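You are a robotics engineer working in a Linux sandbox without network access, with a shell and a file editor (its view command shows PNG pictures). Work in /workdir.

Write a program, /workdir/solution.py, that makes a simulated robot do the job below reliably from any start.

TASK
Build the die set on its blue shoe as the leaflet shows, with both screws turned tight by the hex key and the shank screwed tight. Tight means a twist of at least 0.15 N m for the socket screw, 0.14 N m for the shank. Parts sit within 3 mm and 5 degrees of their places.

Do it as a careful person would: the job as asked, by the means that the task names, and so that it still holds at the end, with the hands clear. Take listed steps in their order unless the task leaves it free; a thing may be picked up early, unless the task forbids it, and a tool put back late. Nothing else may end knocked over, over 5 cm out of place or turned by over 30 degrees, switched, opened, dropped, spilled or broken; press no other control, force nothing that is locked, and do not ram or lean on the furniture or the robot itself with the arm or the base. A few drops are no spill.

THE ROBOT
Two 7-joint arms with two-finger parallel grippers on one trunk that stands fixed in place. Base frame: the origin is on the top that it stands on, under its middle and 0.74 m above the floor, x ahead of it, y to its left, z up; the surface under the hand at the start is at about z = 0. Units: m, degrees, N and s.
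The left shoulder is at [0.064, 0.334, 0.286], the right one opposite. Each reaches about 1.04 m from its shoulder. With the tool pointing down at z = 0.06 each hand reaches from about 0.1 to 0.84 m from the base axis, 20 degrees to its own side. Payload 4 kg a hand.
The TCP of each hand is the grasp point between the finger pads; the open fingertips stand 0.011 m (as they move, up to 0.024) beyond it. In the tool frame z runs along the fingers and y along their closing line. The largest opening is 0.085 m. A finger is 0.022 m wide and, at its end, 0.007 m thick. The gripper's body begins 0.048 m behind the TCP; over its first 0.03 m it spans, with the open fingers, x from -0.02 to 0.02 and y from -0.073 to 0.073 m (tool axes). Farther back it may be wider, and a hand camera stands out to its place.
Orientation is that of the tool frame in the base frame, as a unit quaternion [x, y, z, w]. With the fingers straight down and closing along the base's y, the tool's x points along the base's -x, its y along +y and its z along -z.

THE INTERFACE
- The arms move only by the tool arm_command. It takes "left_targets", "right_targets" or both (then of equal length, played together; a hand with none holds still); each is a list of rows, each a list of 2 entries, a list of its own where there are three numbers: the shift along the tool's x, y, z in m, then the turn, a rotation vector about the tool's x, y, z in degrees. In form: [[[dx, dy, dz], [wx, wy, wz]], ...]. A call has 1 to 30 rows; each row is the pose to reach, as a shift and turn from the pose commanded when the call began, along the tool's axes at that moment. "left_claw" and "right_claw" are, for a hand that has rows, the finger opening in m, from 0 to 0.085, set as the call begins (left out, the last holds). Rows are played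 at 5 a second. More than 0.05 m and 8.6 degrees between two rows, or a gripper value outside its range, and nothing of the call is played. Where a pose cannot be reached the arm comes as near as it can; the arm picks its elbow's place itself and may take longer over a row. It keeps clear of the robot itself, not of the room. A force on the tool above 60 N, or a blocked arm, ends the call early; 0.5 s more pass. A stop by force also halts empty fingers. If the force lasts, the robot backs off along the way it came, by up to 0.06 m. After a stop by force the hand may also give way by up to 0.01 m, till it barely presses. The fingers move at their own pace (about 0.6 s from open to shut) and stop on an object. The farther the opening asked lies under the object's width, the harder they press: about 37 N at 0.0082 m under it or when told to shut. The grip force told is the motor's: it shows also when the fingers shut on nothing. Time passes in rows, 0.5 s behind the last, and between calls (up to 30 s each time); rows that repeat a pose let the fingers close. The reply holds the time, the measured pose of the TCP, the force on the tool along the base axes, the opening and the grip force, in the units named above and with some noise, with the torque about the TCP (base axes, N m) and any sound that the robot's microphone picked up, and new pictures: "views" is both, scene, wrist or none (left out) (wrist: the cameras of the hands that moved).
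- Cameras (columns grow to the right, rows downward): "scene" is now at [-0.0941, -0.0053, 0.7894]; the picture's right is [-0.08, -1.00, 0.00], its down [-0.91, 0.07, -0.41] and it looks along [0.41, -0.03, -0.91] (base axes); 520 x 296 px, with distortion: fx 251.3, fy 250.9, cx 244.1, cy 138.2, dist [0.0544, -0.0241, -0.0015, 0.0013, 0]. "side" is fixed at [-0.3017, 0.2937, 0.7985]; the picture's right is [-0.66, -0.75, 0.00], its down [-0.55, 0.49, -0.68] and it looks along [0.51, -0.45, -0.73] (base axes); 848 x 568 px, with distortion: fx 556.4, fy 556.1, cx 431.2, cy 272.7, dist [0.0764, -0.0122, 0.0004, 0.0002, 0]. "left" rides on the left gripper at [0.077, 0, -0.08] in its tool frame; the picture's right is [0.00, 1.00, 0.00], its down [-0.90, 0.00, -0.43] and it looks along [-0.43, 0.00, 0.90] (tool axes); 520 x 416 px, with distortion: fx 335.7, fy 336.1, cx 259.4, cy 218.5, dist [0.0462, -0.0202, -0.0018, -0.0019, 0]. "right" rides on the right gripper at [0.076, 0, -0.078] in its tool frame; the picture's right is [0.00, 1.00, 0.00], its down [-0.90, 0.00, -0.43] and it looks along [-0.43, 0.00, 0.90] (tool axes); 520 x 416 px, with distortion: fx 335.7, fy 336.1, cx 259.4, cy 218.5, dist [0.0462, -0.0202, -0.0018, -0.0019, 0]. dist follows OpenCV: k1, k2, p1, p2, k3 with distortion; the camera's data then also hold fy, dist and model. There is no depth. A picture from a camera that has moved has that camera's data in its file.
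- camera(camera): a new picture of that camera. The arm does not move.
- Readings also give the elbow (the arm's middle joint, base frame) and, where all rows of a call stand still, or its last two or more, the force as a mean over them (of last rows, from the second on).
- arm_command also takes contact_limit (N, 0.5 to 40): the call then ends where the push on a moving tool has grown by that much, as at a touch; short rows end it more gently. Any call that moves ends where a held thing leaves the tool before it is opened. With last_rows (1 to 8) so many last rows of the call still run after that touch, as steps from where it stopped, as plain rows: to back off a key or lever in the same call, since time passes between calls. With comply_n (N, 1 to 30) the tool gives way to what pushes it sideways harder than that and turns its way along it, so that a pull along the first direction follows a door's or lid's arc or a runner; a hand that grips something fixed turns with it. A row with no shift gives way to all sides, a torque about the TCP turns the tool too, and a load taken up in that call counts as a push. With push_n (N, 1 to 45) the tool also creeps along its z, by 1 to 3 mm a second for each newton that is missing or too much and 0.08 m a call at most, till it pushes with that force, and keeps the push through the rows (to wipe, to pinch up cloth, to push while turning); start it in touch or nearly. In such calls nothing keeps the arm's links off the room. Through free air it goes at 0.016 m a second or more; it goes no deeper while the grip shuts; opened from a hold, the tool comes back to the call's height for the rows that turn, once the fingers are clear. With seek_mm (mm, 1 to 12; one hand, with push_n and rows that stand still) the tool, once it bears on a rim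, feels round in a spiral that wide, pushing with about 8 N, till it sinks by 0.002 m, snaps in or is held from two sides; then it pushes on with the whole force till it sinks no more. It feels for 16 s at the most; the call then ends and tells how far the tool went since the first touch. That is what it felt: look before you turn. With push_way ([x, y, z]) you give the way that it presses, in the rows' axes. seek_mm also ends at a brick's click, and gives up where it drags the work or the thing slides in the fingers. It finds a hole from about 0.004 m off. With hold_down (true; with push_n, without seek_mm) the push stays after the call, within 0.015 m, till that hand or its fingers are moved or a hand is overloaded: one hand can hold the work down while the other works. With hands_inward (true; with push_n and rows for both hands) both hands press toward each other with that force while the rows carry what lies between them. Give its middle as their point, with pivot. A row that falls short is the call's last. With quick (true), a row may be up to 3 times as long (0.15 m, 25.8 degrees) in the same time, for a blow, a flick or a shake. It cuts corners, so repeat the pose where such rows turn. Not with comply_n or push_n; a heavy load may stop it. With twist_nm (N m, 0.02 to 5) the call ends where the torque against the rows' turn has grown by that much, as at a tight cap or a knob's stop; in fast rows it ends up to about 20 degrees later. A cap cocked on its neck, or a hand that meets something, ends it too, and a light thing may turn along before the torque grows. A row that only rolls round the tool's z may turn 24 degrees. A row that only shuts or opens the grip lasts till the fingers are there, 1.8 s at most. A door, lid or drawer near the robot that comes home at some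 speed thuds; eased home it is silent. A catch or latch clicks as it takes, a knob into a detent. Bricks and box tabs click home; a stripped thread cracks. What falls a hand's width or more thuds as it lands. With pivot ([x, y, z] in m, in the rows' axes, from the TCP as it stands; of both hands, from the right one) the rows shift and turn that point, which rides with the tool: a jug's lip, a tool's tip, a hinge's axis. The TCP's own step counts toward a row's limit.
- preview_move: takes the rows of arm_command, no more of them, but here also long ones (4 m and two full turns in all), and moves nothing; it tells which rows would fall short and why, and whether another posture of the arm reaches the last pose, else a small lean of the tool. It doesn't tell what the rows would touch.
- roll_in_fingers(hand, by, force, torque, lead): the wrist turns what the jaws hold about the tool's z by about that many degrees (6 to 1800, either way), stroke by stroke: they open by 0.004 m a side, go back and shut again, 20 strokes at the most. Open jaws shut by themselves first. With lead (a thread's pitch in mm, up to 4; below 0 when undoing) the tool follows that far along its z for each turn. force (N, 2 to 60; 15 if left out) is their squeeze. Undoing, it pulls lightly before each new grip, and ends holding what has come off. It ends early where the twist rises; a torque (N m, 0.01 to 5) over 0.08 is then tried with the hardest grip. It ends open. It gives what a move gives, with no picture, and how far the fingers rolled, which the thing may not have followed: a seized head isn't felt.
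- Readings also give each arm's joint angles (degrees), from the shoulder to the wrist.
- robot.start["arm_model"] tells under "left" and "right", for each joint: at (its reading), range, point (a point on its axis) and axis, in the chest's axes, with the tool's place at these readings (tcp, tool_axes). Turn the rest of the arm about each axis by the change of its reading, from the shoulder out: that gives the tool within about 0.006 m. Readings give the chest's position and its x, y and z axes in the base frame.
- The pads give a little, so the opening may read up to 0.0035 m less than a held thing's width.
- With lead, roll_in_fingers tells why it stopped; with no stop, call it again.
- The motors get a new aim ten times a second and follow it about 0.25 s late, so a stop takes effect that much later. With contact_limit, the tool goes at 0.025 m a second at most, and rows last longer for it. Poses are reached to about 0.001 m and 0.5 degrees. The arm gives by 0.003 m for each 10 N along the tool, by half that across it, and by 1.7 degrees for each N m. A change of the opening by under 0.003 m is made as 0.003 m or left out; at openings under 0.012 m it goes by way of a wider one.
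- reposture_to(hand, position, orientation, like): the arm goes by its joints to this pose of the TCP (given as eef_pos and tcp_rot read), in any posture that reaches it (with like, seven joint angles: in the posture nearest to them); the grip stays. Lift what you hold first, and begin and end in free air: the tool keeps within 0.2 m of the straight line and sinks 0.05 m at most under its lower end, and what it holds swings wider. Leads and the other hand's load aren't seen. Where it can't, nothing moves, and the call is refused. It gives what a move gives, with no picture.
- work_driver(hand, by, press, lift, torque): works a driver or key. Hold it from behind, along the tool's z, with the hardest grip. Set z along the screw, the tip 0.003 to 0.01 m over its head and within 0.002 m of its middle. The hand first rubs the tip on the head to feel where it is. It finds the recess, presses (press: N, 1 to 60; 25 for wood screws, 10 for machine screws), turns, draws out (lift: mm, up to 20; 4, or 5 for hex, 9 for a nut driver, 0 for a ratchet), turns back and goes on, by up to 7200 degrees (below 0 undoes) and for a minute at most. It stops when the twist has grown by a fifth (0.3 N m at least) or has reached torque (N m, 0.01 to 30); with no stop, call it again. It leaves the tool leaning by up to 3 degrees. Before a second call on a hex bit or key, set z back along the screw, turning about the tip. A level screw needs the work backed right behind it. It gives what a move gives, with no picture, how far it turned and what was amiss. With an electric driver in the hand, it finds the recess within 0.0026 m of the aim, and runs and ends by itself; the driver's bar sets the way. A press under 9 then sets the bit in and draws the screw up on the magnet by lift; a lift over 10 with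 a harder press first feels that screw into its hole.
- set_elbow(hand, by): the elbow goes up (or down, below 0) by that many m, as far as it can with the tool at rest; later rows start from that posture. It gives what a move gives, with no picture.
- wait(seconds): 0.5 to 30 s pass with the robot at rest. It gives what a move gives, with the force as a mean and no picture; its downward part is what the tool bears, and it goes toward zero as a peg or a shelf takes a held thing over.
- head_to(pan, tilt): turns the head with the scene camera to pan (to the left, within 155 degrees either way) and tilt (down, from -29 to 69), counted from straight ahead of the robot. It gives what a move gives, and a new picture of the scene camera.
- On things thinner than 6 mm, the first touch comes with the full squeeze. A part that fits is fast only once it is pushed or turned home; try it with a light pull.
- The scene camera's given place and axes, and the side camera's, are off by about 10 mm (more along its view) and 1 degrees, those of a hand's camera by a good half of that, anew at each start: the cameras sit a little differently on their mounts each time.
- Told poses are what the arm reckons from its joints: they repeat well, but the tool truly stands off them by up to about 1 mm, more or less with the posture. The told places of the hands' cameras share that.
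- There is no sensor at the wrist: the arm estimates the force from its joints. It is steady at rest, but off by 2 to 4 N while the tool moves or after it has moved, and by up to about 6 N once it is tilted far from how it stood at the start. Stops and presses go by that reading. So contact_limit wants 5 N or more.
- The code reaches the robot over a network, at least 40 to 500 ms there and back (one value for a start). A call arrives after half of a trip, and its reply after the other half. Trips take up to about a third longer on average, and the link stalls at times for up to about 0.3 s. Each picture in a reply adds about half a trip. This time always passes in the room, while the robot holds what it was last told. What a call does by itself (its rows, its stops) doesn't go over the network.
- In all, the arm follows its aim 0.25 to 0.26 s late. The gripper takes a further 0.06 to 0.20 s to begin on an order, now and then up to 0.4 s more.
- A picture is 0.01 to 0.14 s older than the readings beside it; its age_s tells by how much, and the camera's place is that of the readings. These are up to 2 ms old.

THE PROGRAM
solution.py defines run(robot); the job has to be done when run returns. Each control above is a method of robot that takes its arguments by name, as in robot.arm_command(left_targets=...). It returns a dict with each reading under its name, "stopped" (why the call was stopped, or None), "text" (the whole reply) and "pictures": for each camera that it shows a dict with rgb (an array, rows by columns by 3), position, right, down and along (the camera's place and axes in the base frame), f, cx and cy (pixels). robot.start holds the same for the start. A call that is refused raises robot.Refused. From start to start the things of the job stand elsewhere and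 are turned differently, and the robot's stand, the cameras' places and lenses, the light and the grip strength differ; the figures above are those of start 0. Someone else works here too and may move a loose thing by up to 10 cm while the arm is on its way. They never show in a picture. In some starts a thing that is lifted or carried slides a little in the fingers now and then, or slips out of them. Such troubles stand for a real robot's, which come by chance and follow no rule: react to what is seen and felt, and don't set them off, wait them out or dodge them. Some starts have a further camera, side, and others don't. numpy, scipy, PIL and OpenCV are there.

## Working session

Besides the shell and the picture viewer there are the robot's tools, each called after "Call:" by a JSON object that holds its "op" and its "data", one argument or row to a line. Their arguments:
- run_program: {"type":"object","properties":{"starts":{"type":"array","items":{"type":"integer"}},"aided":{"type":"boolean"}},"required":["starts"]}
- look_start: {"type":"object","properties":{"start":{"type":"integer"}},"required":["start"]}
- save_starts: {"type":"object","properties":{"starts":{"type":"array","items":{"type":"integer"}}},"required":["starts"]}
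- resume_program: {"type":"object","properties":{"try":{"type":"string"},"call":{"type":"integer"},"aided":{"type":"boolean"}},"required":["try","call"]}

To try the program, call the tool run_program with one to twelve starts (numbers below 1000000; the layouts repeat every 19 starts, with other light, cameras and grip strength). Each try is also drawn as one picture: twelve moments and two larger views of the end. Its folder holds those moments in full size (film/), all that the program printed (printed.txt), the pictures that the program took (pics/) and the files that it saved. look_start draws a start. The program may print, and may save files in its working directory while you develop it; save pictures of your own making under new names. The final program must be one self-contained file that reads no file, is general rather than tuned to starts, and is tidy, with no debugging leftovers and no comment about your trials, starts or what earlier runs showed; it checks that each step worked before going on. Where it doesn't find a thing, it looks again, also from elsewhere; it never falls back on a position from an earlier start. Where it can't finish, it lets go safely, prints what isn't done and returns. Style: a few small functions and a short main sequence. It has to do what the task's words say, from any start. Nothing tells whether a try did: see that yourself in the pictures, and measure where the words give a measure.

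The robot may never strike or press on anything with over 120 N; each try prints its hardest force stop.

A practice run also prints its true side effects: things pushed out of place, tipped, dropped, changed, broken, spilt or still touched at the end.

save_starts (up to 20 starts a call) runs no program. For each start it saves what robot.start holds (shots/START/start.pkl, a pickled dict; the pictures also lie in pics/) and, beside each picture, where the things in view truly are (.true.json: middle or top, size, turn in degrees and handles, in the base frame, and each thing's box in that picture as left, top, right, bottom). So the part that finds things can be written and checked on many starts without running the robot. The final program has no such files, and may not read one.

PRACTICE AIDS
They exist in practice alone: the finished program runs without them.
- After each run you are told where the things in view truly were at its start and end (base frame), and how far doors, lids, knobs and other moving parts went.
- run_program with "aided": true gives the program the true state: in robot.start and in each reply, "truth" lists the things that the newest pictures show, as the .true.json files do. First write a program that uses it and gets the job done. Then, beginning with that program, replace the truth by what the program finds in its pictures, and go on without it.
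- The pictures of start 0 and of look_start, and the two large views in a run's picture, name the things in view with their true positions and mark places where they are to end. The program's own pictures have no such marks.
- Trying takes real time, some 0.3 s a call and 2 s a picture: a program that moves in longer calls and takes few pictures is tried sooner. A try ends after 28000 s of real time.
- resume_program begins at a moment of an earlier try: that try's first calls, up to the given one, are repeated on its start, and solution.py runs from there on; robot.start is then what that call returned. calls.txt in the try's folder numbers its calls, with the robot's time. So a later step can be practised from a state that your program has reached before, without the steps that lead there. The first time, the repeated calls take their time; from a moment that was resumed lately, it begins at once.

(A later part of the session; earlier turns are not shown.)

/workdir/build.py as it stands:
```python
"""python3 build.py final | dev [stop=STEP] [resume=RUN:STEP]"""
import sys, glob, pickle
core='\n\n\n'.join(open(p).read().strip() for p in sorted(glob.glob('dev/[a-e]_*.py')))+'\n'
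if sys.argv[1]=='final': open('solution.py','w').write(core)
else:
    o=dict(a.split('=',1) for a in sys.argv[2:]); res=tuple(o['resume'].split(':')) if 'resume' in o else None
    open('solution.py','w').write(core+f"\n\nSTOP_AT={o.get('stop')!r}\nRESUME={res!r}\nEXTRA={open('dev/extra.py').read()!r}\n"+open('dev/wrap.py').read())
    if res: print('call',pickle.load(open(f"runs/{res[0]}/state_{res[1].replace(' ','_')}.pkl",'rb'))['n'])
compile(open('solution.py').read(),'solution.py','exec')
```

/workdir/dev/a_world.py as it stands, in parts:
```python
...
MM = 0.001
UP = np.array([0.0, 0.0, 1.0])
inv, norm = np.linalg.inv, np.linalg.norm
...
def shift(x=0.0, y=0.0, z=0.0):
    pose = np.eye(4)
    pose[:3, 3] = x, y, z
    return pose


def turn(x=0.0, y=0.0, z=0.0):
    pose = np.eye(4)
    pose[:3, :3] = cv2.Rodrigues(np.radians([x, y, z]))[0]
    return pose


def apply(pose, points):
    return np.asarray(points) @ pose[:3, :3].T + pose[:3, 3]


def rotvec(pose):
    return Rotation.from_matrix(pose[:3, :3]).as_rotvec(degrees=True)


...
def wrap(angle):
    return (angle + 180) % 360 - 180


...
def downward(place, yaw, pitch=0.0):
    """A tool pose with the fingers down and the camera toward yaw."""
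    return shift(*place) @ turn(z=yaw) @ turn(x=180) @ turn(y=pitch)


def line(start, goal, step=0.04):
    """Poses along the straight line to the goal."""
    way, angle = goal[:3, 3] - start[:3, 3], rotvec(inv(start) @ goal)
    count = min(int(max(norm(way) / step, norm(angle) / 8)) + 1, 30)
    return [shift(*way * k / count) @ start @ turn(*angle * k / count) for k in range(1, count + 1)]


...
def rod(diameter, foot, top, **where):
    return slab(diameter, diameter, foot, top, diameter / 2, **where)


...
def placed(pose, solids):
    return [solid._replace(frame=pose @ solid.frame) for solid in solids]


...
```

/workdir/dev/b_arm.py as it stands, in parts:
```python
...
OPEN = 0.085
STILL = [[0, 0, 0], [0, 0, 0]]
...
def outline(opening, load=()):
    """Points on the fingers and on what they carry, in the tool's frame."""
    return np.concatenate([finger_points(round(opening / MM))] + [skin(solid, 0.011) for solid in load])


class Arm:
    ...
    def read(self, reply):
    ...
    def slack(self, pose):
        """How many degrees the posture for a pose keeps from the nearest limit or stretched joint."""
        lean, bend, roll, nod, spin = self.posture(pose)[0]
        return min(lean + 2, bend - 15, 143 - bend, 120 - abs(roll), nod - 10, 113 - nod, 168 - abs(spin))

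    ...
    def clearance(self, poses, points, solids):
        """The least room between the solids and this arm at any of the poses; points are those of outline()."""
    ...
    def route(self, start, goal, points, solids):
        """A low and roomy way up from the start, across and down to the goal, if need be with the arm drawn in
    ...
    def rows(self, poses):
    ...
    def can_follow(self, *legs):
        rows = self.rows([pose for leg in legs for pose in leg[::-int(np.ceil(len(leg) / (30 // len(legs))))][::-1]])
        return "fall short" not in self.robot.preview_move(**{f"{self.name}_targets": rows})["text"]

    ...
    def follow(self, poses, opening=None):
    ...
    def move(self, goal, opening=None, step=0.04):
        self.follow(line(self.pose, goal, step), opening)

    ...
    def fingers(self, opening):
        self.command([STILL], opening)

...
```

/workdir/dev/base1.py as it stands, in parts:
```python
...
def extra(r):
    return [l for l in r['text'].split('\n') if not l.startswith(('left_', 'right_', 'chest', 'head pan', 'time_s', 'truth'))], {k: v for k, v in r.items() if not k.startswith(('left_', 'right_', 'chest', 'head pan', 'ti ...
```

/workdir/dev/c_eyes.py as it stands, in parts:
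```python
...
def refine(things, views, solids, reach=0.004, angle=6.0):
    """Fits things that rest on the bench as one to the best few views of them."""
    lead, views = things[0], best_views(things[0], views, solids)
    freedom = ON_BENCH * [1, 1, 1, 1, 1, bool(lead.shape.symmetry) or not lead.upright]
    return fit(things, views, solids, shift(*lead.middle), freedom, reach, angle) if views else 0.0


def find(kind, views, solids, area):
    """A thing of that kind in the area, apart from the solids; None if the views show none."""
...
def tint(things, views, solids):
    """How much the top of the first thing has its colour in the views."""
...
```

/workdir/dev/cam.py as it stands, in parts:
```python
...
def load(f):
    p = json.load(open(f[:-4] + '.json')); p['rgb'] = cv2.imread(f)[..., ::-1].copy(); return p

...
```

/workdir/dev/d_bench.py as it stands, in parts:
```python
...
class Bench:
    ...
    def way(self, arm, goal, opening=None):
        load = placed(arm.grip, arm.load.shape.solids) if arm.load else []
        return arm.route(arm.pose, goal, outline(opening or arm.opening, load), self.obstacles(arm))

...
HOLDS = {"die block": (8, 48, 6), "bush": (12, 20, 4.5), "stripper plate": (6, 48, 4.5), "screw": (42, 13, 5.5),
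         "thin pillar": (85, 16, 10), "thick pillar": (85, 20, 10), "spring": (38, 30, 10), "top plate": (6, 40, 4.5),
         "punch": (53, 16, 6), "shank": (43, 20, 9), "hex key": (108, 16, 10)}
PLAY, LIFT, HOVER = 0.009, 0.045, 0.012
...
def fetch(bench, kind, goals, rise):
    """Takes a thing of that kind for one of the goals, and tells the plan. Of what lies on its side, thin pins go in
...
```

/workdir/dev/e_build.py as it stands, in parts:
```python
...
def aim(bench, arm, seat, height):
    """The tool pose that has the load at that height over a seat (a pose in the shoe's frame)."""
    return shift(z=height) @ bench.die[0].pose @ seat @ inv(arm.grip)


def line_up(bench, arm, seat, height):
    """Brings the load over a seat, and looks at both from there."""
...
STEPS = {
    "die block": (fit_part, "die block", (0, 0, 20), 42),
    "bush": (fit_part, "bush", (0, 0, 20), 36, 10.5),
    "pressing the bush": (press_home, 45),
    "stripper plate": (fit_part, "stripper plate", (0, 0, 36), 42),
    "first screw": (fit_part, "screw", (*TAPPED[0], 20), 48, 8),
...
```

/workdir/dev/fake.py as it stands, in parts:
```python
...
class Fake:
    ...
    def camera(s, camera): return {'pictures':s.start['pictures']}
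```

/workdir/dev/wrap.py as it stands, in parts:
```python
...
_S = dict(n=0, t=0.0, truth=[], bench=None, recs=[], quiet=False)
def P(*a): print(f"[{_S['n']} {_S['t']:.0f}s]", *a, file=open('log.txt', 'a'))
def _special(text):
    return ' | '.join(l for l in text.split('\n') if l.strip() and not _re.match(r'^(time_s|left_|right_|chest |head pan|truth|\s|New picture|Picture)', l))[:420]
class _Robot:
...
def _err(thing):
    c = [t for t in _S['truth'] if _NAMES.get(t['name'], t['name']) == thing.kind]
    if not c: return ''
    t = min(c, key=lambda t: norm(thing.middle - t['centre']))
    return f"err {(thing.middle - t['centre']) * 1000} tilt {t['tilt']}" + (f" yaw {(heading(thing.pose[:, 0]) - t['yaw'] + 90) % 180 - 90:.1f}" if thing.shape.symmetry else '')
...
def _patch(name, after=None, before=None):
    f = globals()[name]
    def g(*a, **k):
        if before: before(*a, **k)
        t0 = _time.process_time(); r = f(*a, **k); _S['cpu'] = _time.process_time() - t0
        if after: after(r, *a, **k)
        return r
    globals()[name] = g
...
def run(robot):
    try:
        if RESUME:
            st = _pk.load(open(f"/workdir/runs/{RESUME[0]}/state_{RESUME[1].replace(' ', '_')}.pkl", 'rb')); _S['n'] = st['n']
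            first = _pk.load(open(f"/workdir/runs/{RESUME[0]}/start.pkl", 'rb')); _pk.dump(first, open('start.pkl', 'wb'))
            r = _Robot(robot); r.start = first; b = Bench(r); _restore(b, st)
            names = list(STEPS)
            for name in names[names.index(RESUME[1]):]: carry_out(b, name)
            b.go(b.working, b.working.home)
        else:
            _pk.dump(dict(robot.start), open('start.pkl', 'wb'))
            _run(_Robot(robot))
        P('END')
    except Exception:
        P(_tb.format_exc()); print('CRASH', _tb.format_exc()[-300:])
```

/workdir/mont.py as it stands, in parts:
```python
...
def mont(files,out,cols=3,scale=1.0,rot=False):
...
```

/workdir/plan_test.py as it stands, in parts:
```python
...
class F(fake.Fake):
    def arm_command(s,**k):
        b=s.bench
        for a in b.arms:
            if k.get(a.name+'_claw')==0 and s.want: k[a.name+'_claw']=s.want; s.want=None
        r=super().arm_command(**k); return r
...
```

```bash
cd /workdir && sed -n 150,200p runs/014_start2/log.txt | sed 's/[a-z]* joints allow a turn about the tool.s z of: \[[^]]*\]//' | cut -c1-330; for n in 3 11 13; do echo "#### $n"; grep -n -E "work_dri|roll_in|TROUBLE|==|hex key|Error" runs/014_start$n/log.txt | sed 's/[a-z]* joints allow a turn about the tool.s z of: \[[^]]*\]//' | cut -c1-250; done
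```

```text
[510 1124s]   arm_comm r contact=7 z=44.9 F=[-2.6 -1.5  4.1] w=20.0 load [-173.1  127.3   -0.4] tilt 0.1 
[517 1140s]  choose shank 0.4s left w 20 bother 0 pitch 0 spin 7 -> pitch 0 spin 6
[521 1147s]   shows shank edge 0.34 tint 0.72 moved [ 1. -1.] -0.0 err [ 0.7 -0.3 -0. ] tilt 0
[523 1151s]   arm_comm l contact=9 z=58.1 F=[-0.9 -0.8  1.7] w=29.1  
[524 1152s]   arm_comm l left_cl=0.0 z=58.3 F=[-0.9 -0.4  2.8] w=19.6  
[528 1158s]   grip edge 0.24 slide [ 0.5  0.  -1.2] 1.0 belief err [ 0.2 -0.  -0.7] tilt 0 seen err [ 0.8 -0.6  0.5] tilt 0
[528 1158s]   shows shoe edge 0.27 tint 0.77 moved [0.3 0.8] 0.0 err [-0.5  0.1 -0. ] tilt 0 yaw 0.1
[530 1163s]   arm_comm l contact=8 z=145.7 F=[-1.5  1.3  5.6] w=19.6 load [-0.2  0.1 87.4] tilt 0.1 
[531 1225s]   roll_in_ l by=1440 force=20 torque=0.25 lead=2 z=142.1 F=[-0.2 -0.8 -1.5] w=29.6 load [ 0.7  1.8 83.8] tilt 0.6 fingers rolled: 940.0 | strokes: 6
[532 1250s]   roll_in_ l by=1440 force=20 torque=0.25 lead=2 z=141.5 F=[-1.3 -0.6  0. ] w=30.0 load [-0.1  1.6 83.2] tilt 0.3 fingers rolled: 144.0 | strokes: 3 | stopped: the twist at the wrist rose to the torque asked for
[537 1262s] END
#### 3
1:[87 114s] stock: missing [] 24 views 38s shoe [325.8 -49.5]; hex key [ 410.7 -320.3]; spring [ 471.6 -108.2]; spring [311.6  94.6]; stripper plate [296.7 291.7]; top plate [429.6  61.1]; die block [ 164.3 -104.3]; thick pillar [ 295.4 -248.9]; thin
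2:[87 114s] == die block
10:[106 179s] == bush
19:[124 204s] == pressing the bush
24:[131 214s] == stripper plate
32:[153 252s] == first screw
40:[170 283s] == second screw
55:[208 355s] == tightening the screws
56:[212 364s]  choose hex key 0.1s right w 16 bother 0 pitch 0 spin 88 -> pitch -0 spin 7
57:[216 371s]   shows hex key edge 0.33 tint 0.94 moved [ 0.2 -0.2] -0.1 err [ 0.5  0.5 -0.1] tilt 0 yaw -0.3
62:[225 446s]   work_dri r by=3600 press=10 lift=5 torque=0.3 z=189.1 F=[ 1.4  0.9 -2.9] w=16.8 load [24.6 12.5 65.6] tilt 0.7 turned: 664.0
65:[232 515s]   work_dri r by=3600 press=10 lift=5 torque=0.3 z=183.6 F=[ 1.9 -1.3 -1.5] w=16.8 load [21.4 17.7 60.1] tilt 1.3 turned: 645.0
68:[239 590s]   work_dri r by=3600 press=10 lift=5 torque=0.3 z=181.4 F=[ 2.7 -2.1 -0.8] w=16.8 load [25.5 18.5 58. ] tilt 2.6 turned: 0.0 | stopped: the bit has found no recess
71:[246 658s]   work_dri r by=3600 press=10 lift=5 torque=0.3 z=181.1 F=[ 1.7 -0.5 -1.6] w=16.8 load [26.2 11.1 57.7] tilt 2.8 turned: 281.0
74:[253 761s]   work_dri r by=3600 press=10 lift=5 torque=0.3 z=183.5 F=[-0.4 -0.7 -1.4] w=16.4 load [-8.3 -8.5 60.3] tilt 4.1 turned: 662.0
77:[260 796s]   work_dri r by=3600 press=10 lift=5 torque=0.3 z=127.0 F=[ 0.5 -0.7 -2.2] w=16.4 load [-40.7 -23.    4. ] tilt 5.1 turned: 21.0 | stopped: the bit has slid off the head
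80:[267 840s]   work_dri r by=3600 press=10 lift=5 torque=0.3 z=160.2 F=[ 1.9 -1.3 -2.2] w=16.0 load [-33.5  41.2  43.1] tilt 18.6 turned: 0.0 | stopped: the bit has slid off the head
83:[274 912s]   work_dri r by=3600 press=10 lift=5 torque=0.3 z=137.5 F=[-0.3  1.  -0.4] w=16.0 load [-47.7  12.3  23. ] tilt 22.1 turned: 0.0 | stopped: the bit has found no recess
86:[282 925s] == thin pillar
94:[299 948s] == thick pillar
102:[317 971s] == first spring
110:[334 997s] == second spring
118:[350 1022s] == top plate
125:[363 1038s] TROUBLE the shoe is not where it was
126:[363 1038s] TROUBLE still holding
#### 11
1:[90 129s] stock: missing [] 24 views 36s shoe [325. 100.]; hex key [ 408.6 -171.1]; spring [303.4 233.3]; spring [136.5 404.3]; stripper plate [318.4 320.3]; top plate [447.1 356.4]; die block [220.9 123.6]; thick pillar [293.7 -99.3]; thin pillar 
2:[90 129s] == die block
10:[108 187s] == bush
19:[126 210s] == pressing the bush
24:[134 223s] == stripper plate
32:[152 247s] == first screw
47:[190 320s] == second screw
55:[208 351s] == tightening the screws
56:[209 351s]  choose hex key 0.1s left w 16 bother 0 pitch 0 spin -35 -> pitch 0 spin -8
57:[215 362s]   shows hex key edge 0.30 tint 0.94 moved [-0.2  1.4] 0.3 err [-0.1  0.1 -0.1] tilt 0 yaw 0.3
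62:[224 444s]   work_dri l by=3600 press=10 lift=5 torque=0.3 z=184.3 F=[ 0.6  1.3 -1.4] w=16.8 load [19.6 10.7 62.2] tilt 1.1 turned: 381.0
64:[226 445s] TROUBLE the left arm has no clear way
65:[226 445s] TROUBLE still holding
67:[227 445s] TROUBLE the left arm has no clear way
#### 13
1:[89 109s] stock: missing [] 24 views 30s shoe [326.5  49.2]; hex key [ 411.1 -222.4]; spring [437.4 384. ]; spring [109. 192.]; stripper plate [429.1 170.4]; top plate [523.4 398.8]; die block [288.4 274.6]; thick pillar [ 296.5 -149.4]; thin pilla
2:[89 109s] == die block
10:[105 159s] == bush
19:[123 179s] == pressing the bush
24:[131 190s] == stripper plate
32:[148 209s] == first screw
40:[167 244s] == second screw
55:[206 314s] == tightening the screws
56:[207 314s]  choose hex key 0.1s left w 16 bother 0 pitch 0 spin -33 -> pitch -0 spin -3
57:[211 320s]   shows hex key edge 0.34 tint 0.93 moved [-0.8 -3. ] 0.1 err [-2.  -0.6 -0.1] tilt 0 yaw -0.0
62:[220 386s]   work_dri l by=3600 press=10 lift=5 torque=0.3 z=184.8 F=[ 1.7 -0.5  6. ] w=16.8 load [18.9 11.  62.8] tilt 1.5 turned: 0.0 | stopped: the bit has found no recess
63:[222 388s] TROUBLE the left arm has no clear way
64:[222 388s] TROUBLE still holding
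65:[222 388s] TROUBLE the left arm has no clear way
```

View /workdir/runs/014_start2/film.png

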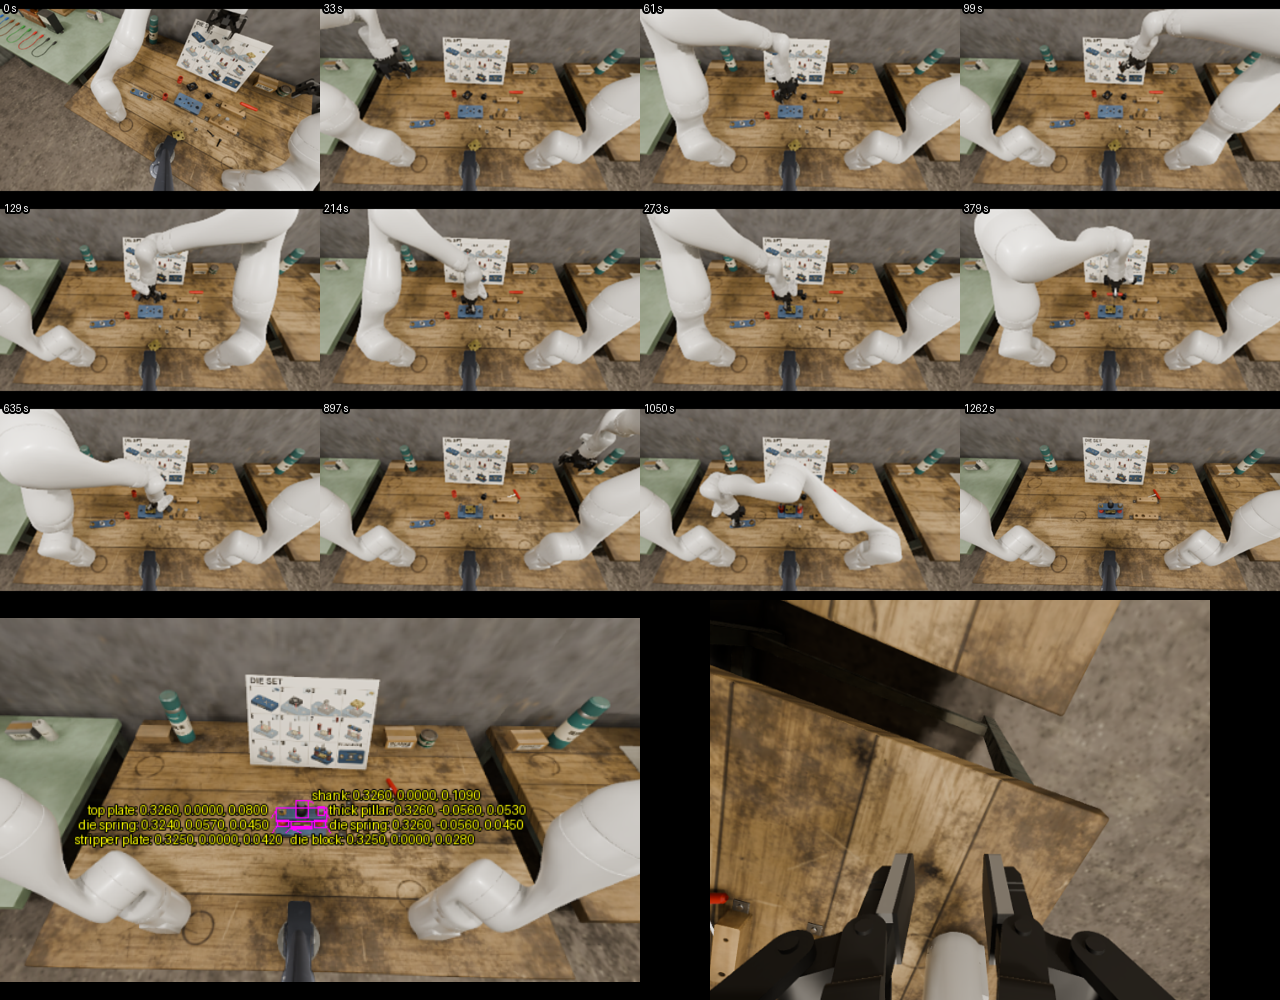

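```bash
cd /workdir && cat > dev/extra.py <<'EOF'
def shows(views, things, solids):
    p0 = things[0].pose; e = refine(things, views, solids); c = tint(things, views, solids); d = inv(p0) @ things[0].pose
    ok = e > 0.1
    if len(views) == 1 or not ok: P('  shows', things[0].kind, f"edge {e:.2f} tint {c:.2f} moved {d[:2, 3] * 1000} {rotvec(d)[2]:.1f}", _err(things[0]))
    return ok
def _grip(r, b, arm, view):
    seen, plain = r; d = inv(arm.pose @ shift(z=0.015)) @ seen.pose @ inv(arm.load.pose) @ arm.pose @ shift(z=0.015)
    P('  grip', f"edge {plain:.2f} slide {d[:3, 3] * 1000} {rotvec(d)[1]:.1f}", 'belief', _err(arm.load), 'seen', _err(seen))
_patch('check_grip', _grip)

def watcher(bench, arm, target, dist=0.14):
    other = bench.arms[arm is bench.arms[0]]
    solids = bench.solids() + arm.solids(arm.pose, arm.elbow) + arm.load.solids + placed(arm.pose, [rod(230, -180, -70)])
    other.fingers(OPEN); best = []
    for yaw in range(0, 360, 15):
        for pitch in range(-80, 81, 10):
            R = downward((0, 0, 0), yaw, pitch); way = R[:3, :3] @ [-np.sin(0.3), 0, np.cos(0.3)]
            pose = shift(*(target - way * dist - R[:3, :3] @ [0.077, 0, -0.08])) @ R
            if other.slack(pose) > 5 and other.clearance([pose], outline(OPEN), solids) > 0.01: best.append((-way[2], yaw, pitch, pose))
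    best.sort(key=lambda b: b[0])
    for el, yaw, pitch, pose in best:
        back = pose @ shift(z=-0.08)
        if other.slack(back) < 3: continue
        w = other.route(other.pose, back, outline(OPEN), solids)
        if w and other.can_follow(w):
            other.follow(w); other.move(pose); P('watcher', el, yaw, pitch); return other
    P('no watcher')

def tighten_screws(bench):
    screws = [thing for thing in bench.die if thing.kind == "screw"]
    goals = [screws[0].pose @ shift(z=screws[0].height) @ turn(z=yaw) for yaw in range(0, 360, 20)]
    plan = fetch(bench, "hex key", goals, HOVER + 0.005)
    arm = plan.arm; R = arm.robot
    seat = inv(bench.die[0].pose) @ plan.goal @ shift(z=-0.003)
    line_up(bench, arm, seat, 0.001)
    w = watcher(bench, arm, apply(bench.die[0].pose @ seat, [0, 0, 0]))
    def look(tag):
        if w:
            R.camera(camera=w.name); P('pic', tag, [(t['centre'], t['yaw'], t['tilt']) for t in _S['truth'] if t['name'] in ('hex key', 'socket screw')])
    look('hover')
    base = aim(bench, arm, seat, 0)
    def state(tag, r):
        d = inv(base) @ arm.pose
        P(tag, f"xy {d[0,3]*1000:.2f} {d[1,3]*1000:.2f} sink {d[2,3]*1000:.2f} roll {rotvec(d)[2]:.1f} F {arm.force} T {np.round(r[arm.name + '_torque'], 3).tolist()} w {arm.opening*1000:.1f}", r['stopped'])
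    raw = R.r
    def cmd(rows, **k): return arm.read(raw.arm_command(**{arm.name + '_targets': rows}, **k))
    for dx, dy in [(0, 0), (-2, 0), (-1, 0), (1, 0), (2, 0), (0, -2), (0, -1), (0, 1), (0, 2)]:
        p = base @ shift(dx * MM, dy * MM)
        cmd(arm.rows([p @ shift(z=-0.003)] * 3))
        r = cmd([STILL] * 8, push_n=5); state(f'touch {dx} {dy}', r)
        if (dx, dy) == (0, 0): look('touch')
        cmd(arm.rows([arm.pose @ shift(z=-0.005)] * 2))
    cmd(arm.rows([base @ shift(z=-0.003)] * 3))
    r = cmd([STILL] * 8, push_n=5); state('centre', r)
    for k in range(8):
        r = cmd([[[0, 0, 0], [0, 0, 5]], [[0, 0, 0], [0, 0, 10]], [[0, 0, 0], [0, 0, 10]]], push_n=5); state(f'turn {k}', r)
        if k % 2: look(f'turn {k}')
    cmd(arm.rows([arm.pose @ shift(z=-0.012)] * 3)); look('up')
    raise SystemExit
STEPS["tightening the screws"] = (tighten_screws,)
EOF
sed -i 's/    except Exception:\n        P(_tb/XX/' dev/wrap.py && python3 - <<'EOF'
s=open('/workdir/dev/wrap.py').read()
s=s.replace("        P('END')\n    except Exception:","        P('END')\n    except SystemExit:\n        P('EXIT')\n    except Exception:")
s=s.replace("""'^(time_s|left_|right_|chest ""","""'^(time_s|left_|right_|left joints|right joints|chest """)
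open('/workdir/dev/wrap.py','w').write(s)
EOF
python3 build.py dev "resume=014_start2:tightening the screws"; python3 build.py dev "resume=014_start2:tightening the screws"; sed -n 190,200p runs/014_start2/calls.txt | cut -c1-150
```

```text
call 196
call 196
190 348.0 s arm_command
191 349.4 s set_elbow
192 349.8 s camera
193 352.0 s arm_command
194 354.3 s arm_command
195 355.5 s arm_command
196 357.2 s arm_command
197 357.8 s preview_move
198 359.3 s arm_command
199 359.8 s preview_move
200 364.0 s arm_command
```

Call:
{"op": "resume_program", "data": {
  "try": "014_start2",
  "call": 196,
  "aided": true
}}

```text
start 2: the program ran to its end; ended at 461 s after 63 calls; force stops 0; side effects: pt key is still touched; picture: runs/015_start2/film.png
truly, at the start (base frame, m): thin pillar middle [0.295, -0.159, 0.056], turned -90.0 degrees; thick pillar middle [0.295, -0.199, 0.056], turned -90.0 degrees; die block middle [0.453, 0.023, 0.008], turned -36.0 degrees; die bush middle [0.2, -0.097, 0.008], turned 77.0 degrees; stripper plate middle [0.121, -0.027, 0.006], turned -52.0 degrees; die spring middle [0.289, 0.14, 0.025], turned -159.0 degrees; die spring middle [0.45, 0.113, 0.025], turned 84.0 degrees; top plate middle [0.24, 0.284, 0.01], turned -83.0 degrees; punch middle [0.212, -0.054, 0.028], turned 124.0 degrees; socket screw middle [0.195, -0.228, 0.005], turned 174.0 degrees; socket screw middle [0.222, -0.174, 0.005], turned -8.0 degrees; shank middle [0.443, -0.092, 0.016], turned -24.0 degrees; hex key middle [0.41, -0.271, 0.063], turned -90.0 degrees; leaflet middle [0.654, -0.024, 0.133], turned -92.0 degrees; carton middle [0.691, -0.365, 0.025], turned -89.0 degrees; paste tin middle [0.691, -0.472, 0.023], turned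 -93.0 degrees
truly, at the end (base frame, m): thin pillar middle [0.295, -0.159, 0.056], turned -90.0 degrees; thick pillar middle [0.295, -0.199, 0.056], turned -90.0 degrees; die block middle [0.325, 0.0, 0.028], turned -90.0 degrees; die bush middle [0.325, 0.0, 0.028], turned 76.0 degrees; stripper plate middle [0.325, 0.0, 0.042], turned 90.0 degrees; die spring middle [0.289, 0.14, 0.025], turned -159.0 degrees; die spring middle [0.45, 0.113, 0.025], turned 84.0 degrees; top plate middle [0.24, 0.284, 0.01], turned -83.0 degrees; punch middle [0.212, -0.054, 0.028], turned 124.0 degrees; socket screw middle [0.311, 0.021, 0.04], turned 69.0 degrees; socket screw middle [0.339, -0.021, 0.04], turned -26.0 degrees; shank middle [0.443, -0.092, 0.016], turned -24.0 degrees; hex key middle [0.339, -0.021, 0.131], turned -130.0 degrees; die shoe middle [0.325, 0.0, 0.021], turned -90.0 degrees; leaflet middle [0.654, -0.024, 0.133], turned -92.0 degrees
```

```bash
cd /workdir && cut -c1-230 runs/015_start2/log.txt | sed 's/[a-z]* joints allow.*//' ; ls runs/015_start2/pics
```

```text
[196 0s] == tightening the screws
[197 0s]  choose hex key 0.1s left w 16 bother 0 pitch 0 spin -30 -> pitch 0 spin 2
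[201 364s]   shows hex key edge 0.30 tint 0.94 moved [0.6 0.3] 0.1 err [-1.  -0.8 -0.1] tilt 0 yaw 0.1
[203 368s]   arm_comm l contact=9 z=128.0 F=[-2.1  0.4  0.7] w=24.8  
[204 370s]   arm_comm l left_cl=0.0 z=127.5 F=[-2.9 -0.8  0.7] w=16.8  
[209 378s]   grip edge 0.23 slide [-0.3  0.  -1.4] -0.1 belief err [-0.2 -1.6 -0.4] tilt 1 yaw -0.1 seen err [-0.4 -1.3  1. ] tilt 1 yaw -0.1
[209 378s]   shows shoe edge 0.29 tint 0.72 moved [ 0.6 -1. ] -0.2 err [-0.6 -0.6 -0. ] tilt 0 yaw 0.1
[214 392s] watcher 0.04904616544219359 285 -70
[215 392s] pic hover [([0.311, 0.021, 0.04], 69.0, 0), ([0.339, -0.021, 0.04], 32.0, 0), ([0.339, -0.02, 0.128], -50.0, 1)]
[215 392s] touch 0 0 xy 0.54 -0.01 sink 0.90 roll -0.4 F [-2.6 -0.4  4.4] T [0.41, -0.1, 0.02] w 16.8 None
[216 392s] pic touch [([0.311, 0.021, 0.04], 69.0, 0), ([0.339, -0.021, 0.04], 31.0, 0), ([0.339, -0.021, 0.121], -49.0, 0)]
[216 392s] touch -2 0 xy -1.11 -0.23 sink -0.10 roll 0.2 F [-0.2  1.2  5.4] T [0.15, 0.06, -0.04] w 16.8 None
[216 392s] touch -1 0 xy -0.74 -0.05 sink 0.80 roll 0.0 F [-0.3  0.4  4. ] T [-0.08, -0.05, -0.05] w 16.8 None
[216 392s] touch 1 0 xy 1.28 0.35 sink 0.80 roll -0.4 F [-2.3  0.4  4.9] T [0.29, -0.18, 0.06] w 16.8 None
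[216 392s] touch 2 0 xy 2.53 -0.82 sink -0.30 roll 0.2 F [-1.6 -1.1  4.2] T [0.39, -0.01, 0.04] w 16.8 None
[216 392s] touch 0 -2 xy -0.24 -2.50 sink -0.00 roll 0.0 F [-0.2 -0.9  4.9] T [-0.02, 0.12, 0.07] w 16.8 None
[216 392s] touch 0 -1 xy 0.11 -0.90 sink 0.10 roll -0.3 F [-1.5 -1.1  3.3] T [0.29, -0.17, 0.15] w 16.8 None
[216 392s] touch 0 1 xy 0.34 0.86 sink -0.40 roll 0.2 F [0.4 0.6 2.9] T [0.1, 0.08, 0.11] w 16.8 None
[216 392s] touch 0 2 xy 0.24 1.43 sink 0.50 roll -0.3 F [-2.1  0.4  3.8] T [0.48, -0.3, 0.1] w 16.8 None
[216 392s] centre xy 0.50 0.34 sink 0.80 roll 0.2 F [-2.3 -3.3  4.9] T [0.32, -0.13, 0.02] w 16.8 None
[216 392s] turn 0 xy 0.41 0.14 sink 0.90 roll 9.8 F [-2.  -2.4  4.2] T [0.42, -0.12, -0.09] w 16.8 None
[216 392s] turn 1 xy 0.21 0.23 sink 0.90 roll 20.3 F [-1.1 -1.5  0.9] T [0.25, -0.2, -0.07] w 16.8 None
[217 392s] pic turn 1 [([0.311, 0.021, 0.04], 69.0, 0), ([0.339, -0.021, 0.04], 15.0, 0), ([0.339, -0.021, 0.121], -70.0, 0)]
[217 392s] turn 2 xy 0.37 0.50 sink 0.90 roll 30.1 F [-0.1  0.   4.5] T [0.29, 0.06, 0.02] w 16.8 None
[217 392s] turn 3 xy 0.51 0.48 sink 1.00 roll 40.1 F [-2.3 -0.5  4.8] T [0.21, 0.0, -0.09] w 16.8 None
[218 392s] pic turn 3 [([0.311, 0.021, 0.04], 69.0, 0), ([0.339, -0.021, 0.04], -3.0, 0), ([0.339, -0.021, 0.121], -90.0, 0)]
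[218 392s] turn 4 xy 0.51 0.48 sink 1.00 roll 50.1 F [-2.3 -1.3  5.5] T [0.48, -0.34, -0.13] w 16.8 None
[218 392s] turn 5 xy 0.14 0.30 sink 1.00 roll 60.0 F [-1.5 -0.3  2.8] T [0.23, -0.01, 0.06] w 16.8 None
[219 392s] pic turn 5 [([0.311, 0.021, 0.04], 69.0, 0), ([0.339, -0.021, 0.04], -11.0, 0), ([0.339, -0.021, 0.121], -110.0, 0)]
[219 392s] turn 6 xy 0.23 0.51 sink 1.10 roll 70.4 F [-1.4 -0.2  3.1] T [0.32, -0.16, -0.13] w 16.8 None
[219 392s] turn 7 xy -0.11 -0.17 sink 1.40 roll 80.0 F [-1.3  0.7  3.8] T [0.45, -0.06, 0.04] w 16.8 None
[220 392s] pic turn 7 [([0.311, 0.021, 0.04], 69.0, 0), ([0.339, -0.021, 0.04], -26.0, 0), ([0.339, -0.021, 0.12], -130.0, 0)]
[221 392s] pic up [([0.311, 0.021, 0.04], 69.0, 0), ([0.339, -0.021, 0.04], -26.0, 0), ([0.339, -0.021, 0.131], -130.0, 0)]
[221 392s] EXIT
236_left.json
236_left.png
245_left.json
245_left.png
251_right.json
251_right.png
254_right.json
254_right.png
287_right.json
287_right.png
290_right.json
290_right.png
293_right.json
293_right.png
296_right.json
296_right.png
298_right.json
298_right.png
```

```bash
cd /workdir && cat mont.py && python3 - <<'EOF'
import cv2, glob, numpy as np
fs=sorted(glob.glob('runs/015_start2/pics/*_right.png'))
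ims=[cv2.imread(f) for f in fs]
crops=[cv2.resize(im[100:230,205:315],None,fx=3,fy=3,interpolation=cv2.INTER_CUBIC) for im in ims]
row=lambda l: np.hstack(l)
big=np.vstack([row(crops[:4]),row(crops[4:]+[cv2.resize(ims[0],(330,390))])])
cv2.imwrite('v/a.png',big)
EOF
```

```text
import cv2,sys,numpy as np
def mont(files,out,cols=3,scale=1.0,rot=False):
    ims=[]
    for f in files:
        a=cv2.imread(f) if isinstance(f,str) else f
        if rot: a=a[::-1,::-1]
        a=cv2.resize(a,None,fx=scale,fy=scale,interpolation=cv2.INTER_CUBIC if scale>1 else cv2.INTER_AREA)
        if isinstance(f,str): cv2.putText(a,f.split('/')[-1][:-4],(3,14),0,0.45,(0,255,255),1)
        ims.append(a)
    h=max(a.shape[0] for a in ims); w=max(a.shape[1] for a in ims)
    rows=(len(ims)+cols-1)//cols
    M=np.zeros((h*rows,w*cols,3),np.uint8)
    for i,a in enumerate(ims): M[i//cols*h:i//cols*h+a.shape[0],i%cols*w:i%cols*w+a.shape[1]]=a
    cv2.imwrite(out,M)
if __name__=='__main__':
    mont(sys.argv[4:],'v/m.png',int(sys.argv[1]),float(sys.argv[2]),sys.argv[3]=='r')
```

View /workdir/v/a.png

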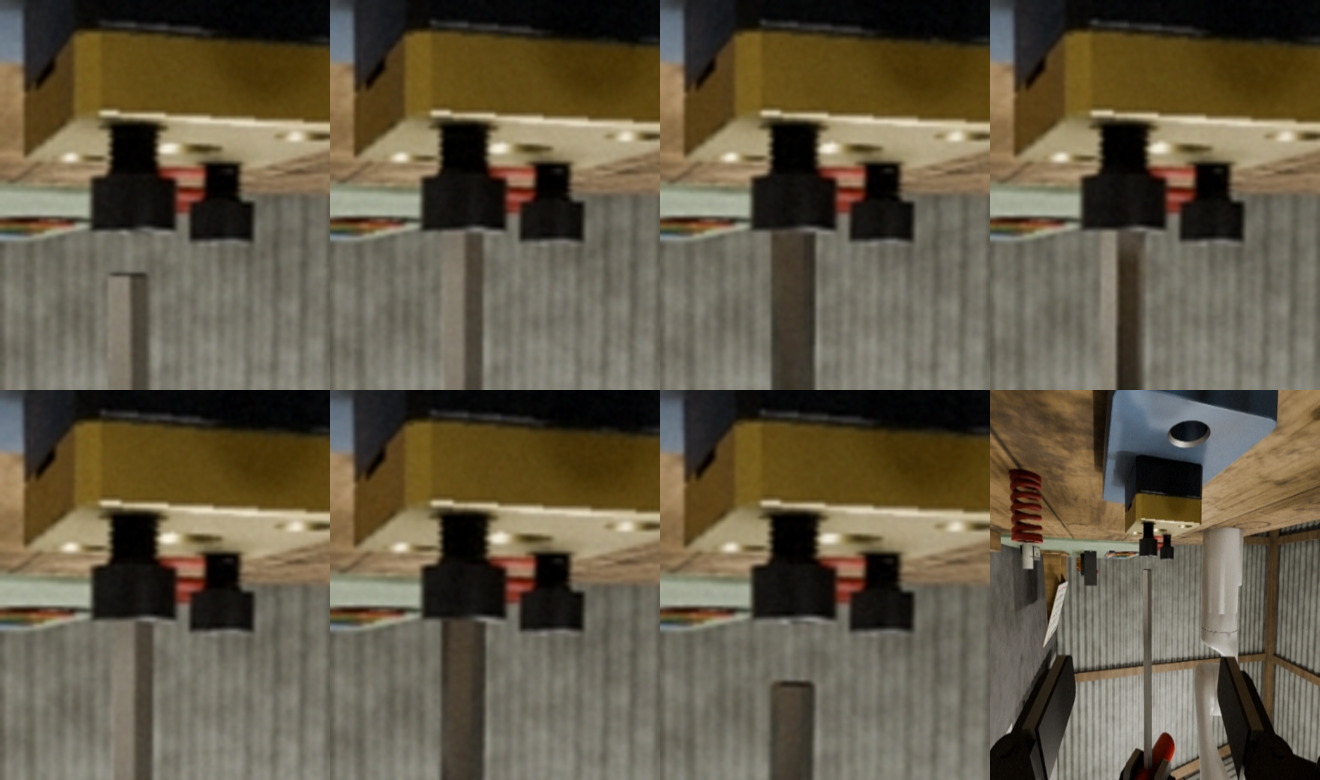

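```bash
cd /workdir && python3 - <<'EOF'
import cv2, glob, numpy as np
from mont import mont
a=cv2.imread('runs/015_start2/pics/245_left.png'); b=cv2.imread('runs/015_start2/pics/236_left.png')
import os
print(sorted(os.listdir('runs/014_start2/pics'))[:200:2])
mont([b,a,cv2.resize(a[90:246,162:357],(520,416),interpolation=cv2.INTER_CUBIC)],'v/a.png',3,1.0)
EOF
```

```text
['000_left.json', '000_right.json', '000_scene.json', '000_side.json', '012_scene.json', '016_left.json', '020_left.json', '024_left.json', '027_left.json', '031_left.json', '034_left.json', '038_left.json', '041_left.json', '046_left.json', '050_left.json', '053_left.json', '057_left.json', '065_right.json', '069_right.json', '073_right.json', '076_right.json', '081_right.json', '084_right.json', '088_right.json', '092_right.json', '095_right.json', '099_right.json', '102_right.json', '106_right.json', '112_right.json', '120_right.json', '133_left.json', '141_left.json', '163_left.json', '171_left.json', '181_left.json', '189_left.json', '197_left.json', '205_left.json', '215_left.json', '225_left.json', '236_left.json', '245_left.json', '253_left.json', '261_left.json', '269_left.json', '277_left.json', '283_left.json', '290_left.json', '296_left.json', '303_left.json', '311_left.json', '318_left.json', '329_left.json', '336_left.json', '346_left.json', '357_left.json', '360_left.json', '363_left.json', '366_left.json', '369_left.json', '372_left.json', '375_left.json', '378_left.json', '381_left.json', '389_right.json', '392_right.json', '395_right.json', '398_right.json', '401_right.json', '405_right.json', '408_right.json', '411_right.json', '414_right.json', '420_right.json', '423_right.json', '426_right.json', '429_right.json', '433_right.json', '436_right.json', '439_right.json', '442_right.json',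 '449_left.json', '452_left.json', '455_left.json', '459_left.json', '462_left.json', '465_left.json', '468_left.json', '471_left.json', '476_left.json', '483_left.json', '494_left.json', '502_left.json', '517_right.json', '524_right.json', '533_right.json', '540_right.json', '549_right.json', '558_right.json']
```

View /workdir/v/a.png

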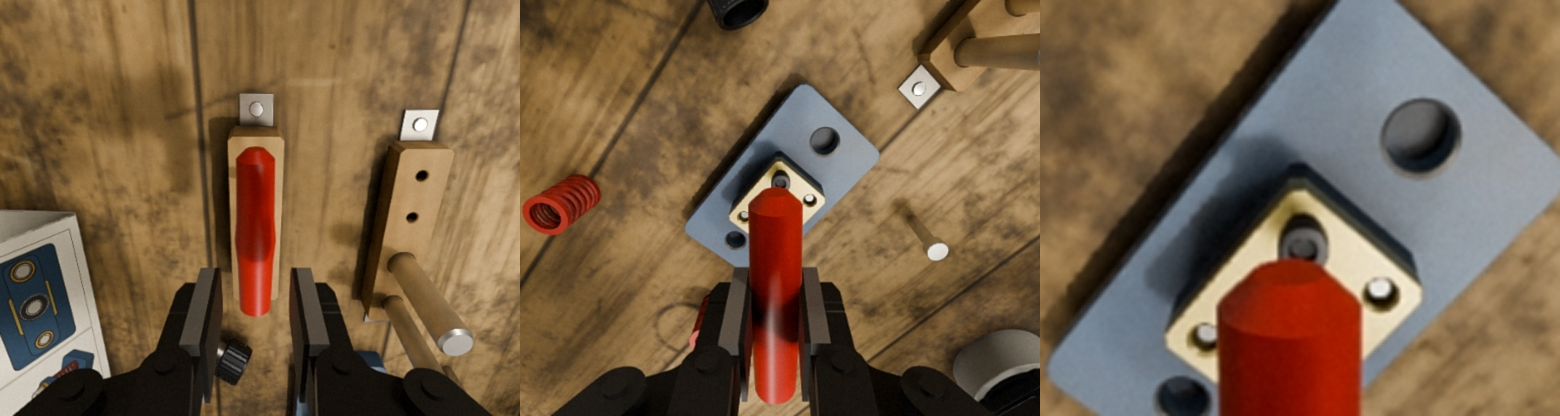

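```bash
cd /workdir && python3 - <<'EOF'
s=open('dev/extra.py').read()
head=s[:s.index('def tighten_screws')]
open('dev/extra_head.py','w').write(head)
open('dev/extra.py','w').write(head+'''
HOLDS["hex key"] = (108, 16, 32)
def tighten_screws(bench):
    screws = [thing for thing in bench.die if thing.kind == "screw"]
    goals = [screws[0].pose @ shift(z=screws[0].height) @ turn(z=yaw) for yaw in range(0, 360, 20)]
    plan = fetch(bench, "hex key", goals, HOVER + 0.005)
    arm = plan.arm; R = arm.robot; raw = R.r
    def cmd(rows, **k): return arm.read(raw.arm_command(**{arm.name + '_targets': rows}, **k))
    w = None
    for screw in screws:
        seat = inv(bench.die[0].pose) @ shift(*screw.pose[:3, 3] + UP * (screw.height - 0.003)) @ turn(*rotvec(plan.goal))
        line_up(bench, arm, seat, 0.001)
        R.camera(camera=arm.name)
        w = w or watcher(bench, arm, apply(bench.die[0].pose @ seat, [0, 0, 0]), 0.15)
        def look(tag):
            if w:
                R.camera(camera=w.name); P('   pic', tag, [(t['centre'], t['yaw'], t['tilt']) for t in _S['truth'] if t['name'] == 'hex key' or t['name'] == 'socket screw' and norm((t['centre'] - screw.middle)[:2]) < 0.01])
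        look('hover')
        base = aim(bench, arm, seat, 0)
        def state(tag, r):
            d = inv(base) @ arm.load.pose @ inv(arm.grip); t = apply(inv(base), arm.load.pose[:3, 3]) - arm.grip[:3, 3]
            P(tag, f"tip {t[0]*1000:.1f} {t[1]*1000:.1f} sink {d[2,3]*1000:.2f} roll {rotvec(d)[2]:.1f} F {arm.force} Tz {r[arm.name + '_torque'][2]:.2f} w {arm.opening*1000:.1f}", (r['stopped'] or '')[:90], r['text'][r['text'].find('sound'):][:60] if 'sound' in r['text'] else '')
        def roll(a, b, n, z=0): return arm.rows([base @ shift(z=z) @ turn(z=x) for x in np.linspace(a, b, n + 1)[1:]])
        def spin(by, n): return [[[0, 0, 0], [0, 0, by * k / n]] for k in range(1, n + 1)]
        z = 0
        cmd(spin(-178, 8))
        for stroke in range(9):
            r = cmd(arm.rows([base @ shift(z=z - 0.003) @ turn(z=-178)] * 3))
            if not stroke: P([k for k in r if k != 'text'])
            r = cmd([STILL] * 5, push_n=6); state(f'stroke {stroke} touch', r)
            for part in range(3):
                r = cmd(spin(118, 10), push_n=6, twist_nm=0.4); state(f'   part {part}', r)
                if r['stopped']: break
            look('end')
            z = (inv(base) @ arm.pose)[2, 3] - 0.005
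            turned = rotvec(inv(base) @ arm.pose)[2]
            cmd([[[0, 0, 0], [0, 0, -4]], [[0, 0, -0.004], [0, 0, -4]], [[0, 0, -0.009], [0, 0, -4]]])
            if r['stopped']: 
                cmd(spin(-turned, 9)); break
            cmd(spin(-(turned + 174 if turned > 0 else turned + 534), 16))
        else: cmd(spin(178, 8))
        cmd(arm.rows(line(arm.pose, base @ shift(z=-0.02)))); look('up')
    raise SystemExit
STEPS["tightening the screws"] = (tighten_screws,)
''')
EOF
python3 build.py dev "resume=014_start2:tightening the screws"
```

```text
call 196
```

Call:
{"op": "resume_program", "data": {
  "try": "014_start2",
  "call": 196,
  "aided": true
}}

```text
start 2: the program ran to its end; ended at 780 s after 156 calls; force stops 0; side effects: pt key is still touched; picture: runs/016_start2/film.png
truly, at the start (base frame, m): thin pillar middle [0.295, -0.159, 0.056], turned -90.0 degrees; thick pillar middle [0.295, -0.199, 0.056], turned -90.0 degrees; die block middle [0.453, 0.023, 0.008], turned -36.0 degrees; die bush middle [0.2, -0.097, 0.008], turned 77.0 degrees; stripper plate middle [0.121, -0.027, 0.006], turned -52.0 degrees; die spring middle [0.289, 0.14, 0.025], turned -159.0 degrees; die spring middle [0.45, 0.113, 0.025], turned 84.0 degrees; top plate middle [0.24, 0.284, 0.01], turned -83.0 degrees; punch middle [0.212, -0.054, 0.028], turned 124.0 degrees; socket screw middle [0.195, -0.228, 0.005], turned 174.0 degrees; socket screw middle [0.222, -0.174, 0.005], turned -8.0 degrees; shank middle [0.443, -0.092, 0.016], turned -24.0 degrees; hex key middle [0.41, -0.271, 0.063], turned -90.0 degrees; leaflet middle [0.654, -0.024, 0.133], turned -92.0 degrees; carton middle [0.691, -0.365, 0.025], turned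 -89.0 degrees; paste tin middle [0.691, -0.472, 0.023], turned -93.0 degrees
truly, at the end (base frame, m): thin pillar middle [0.295, -0.159, 0.056], turned -90.0 degrees; thick pillar middle [0.295, -0.199, 0.056], turned -90.0 degrees; die block middle [0.325, 0.0, 0.028], turned -90.0 degrees; die bush middle [0.326, -0.001, 0.028], turned 76.0 degrees; stripper plate middle [0.325, 0.0, 0.042], turned 90.0 degrees; die spring middle [0.289, 0.14, 0.025], turned -159.0 degrees; die spring middle [0.45, 0.113, 0.025], turned 84.0 degrees; top plate middle [0.24, 0.284, 0.01], turned -83.0 degrees; punch middle [0.212, -0.054, 0.028], turned 124.0 degrees; socket screw middle [0.311, 0.021, 0.033], turned 47.0 degrees; socket screw middle [0.339, -0.021, 0.033], turned 10.0 degrees; shank middle [0.443, -0.092, 0.016], turned -24.0 degrees; hex key middle [0.311, 0.022, 0.147], turned -49.0 degrees; die shoe middle [0.325, 0.0, 0.021], turned -90.0 degrees; leaflet middle [0.654, -0.024, 0.133], turned -92.0 degrees
```

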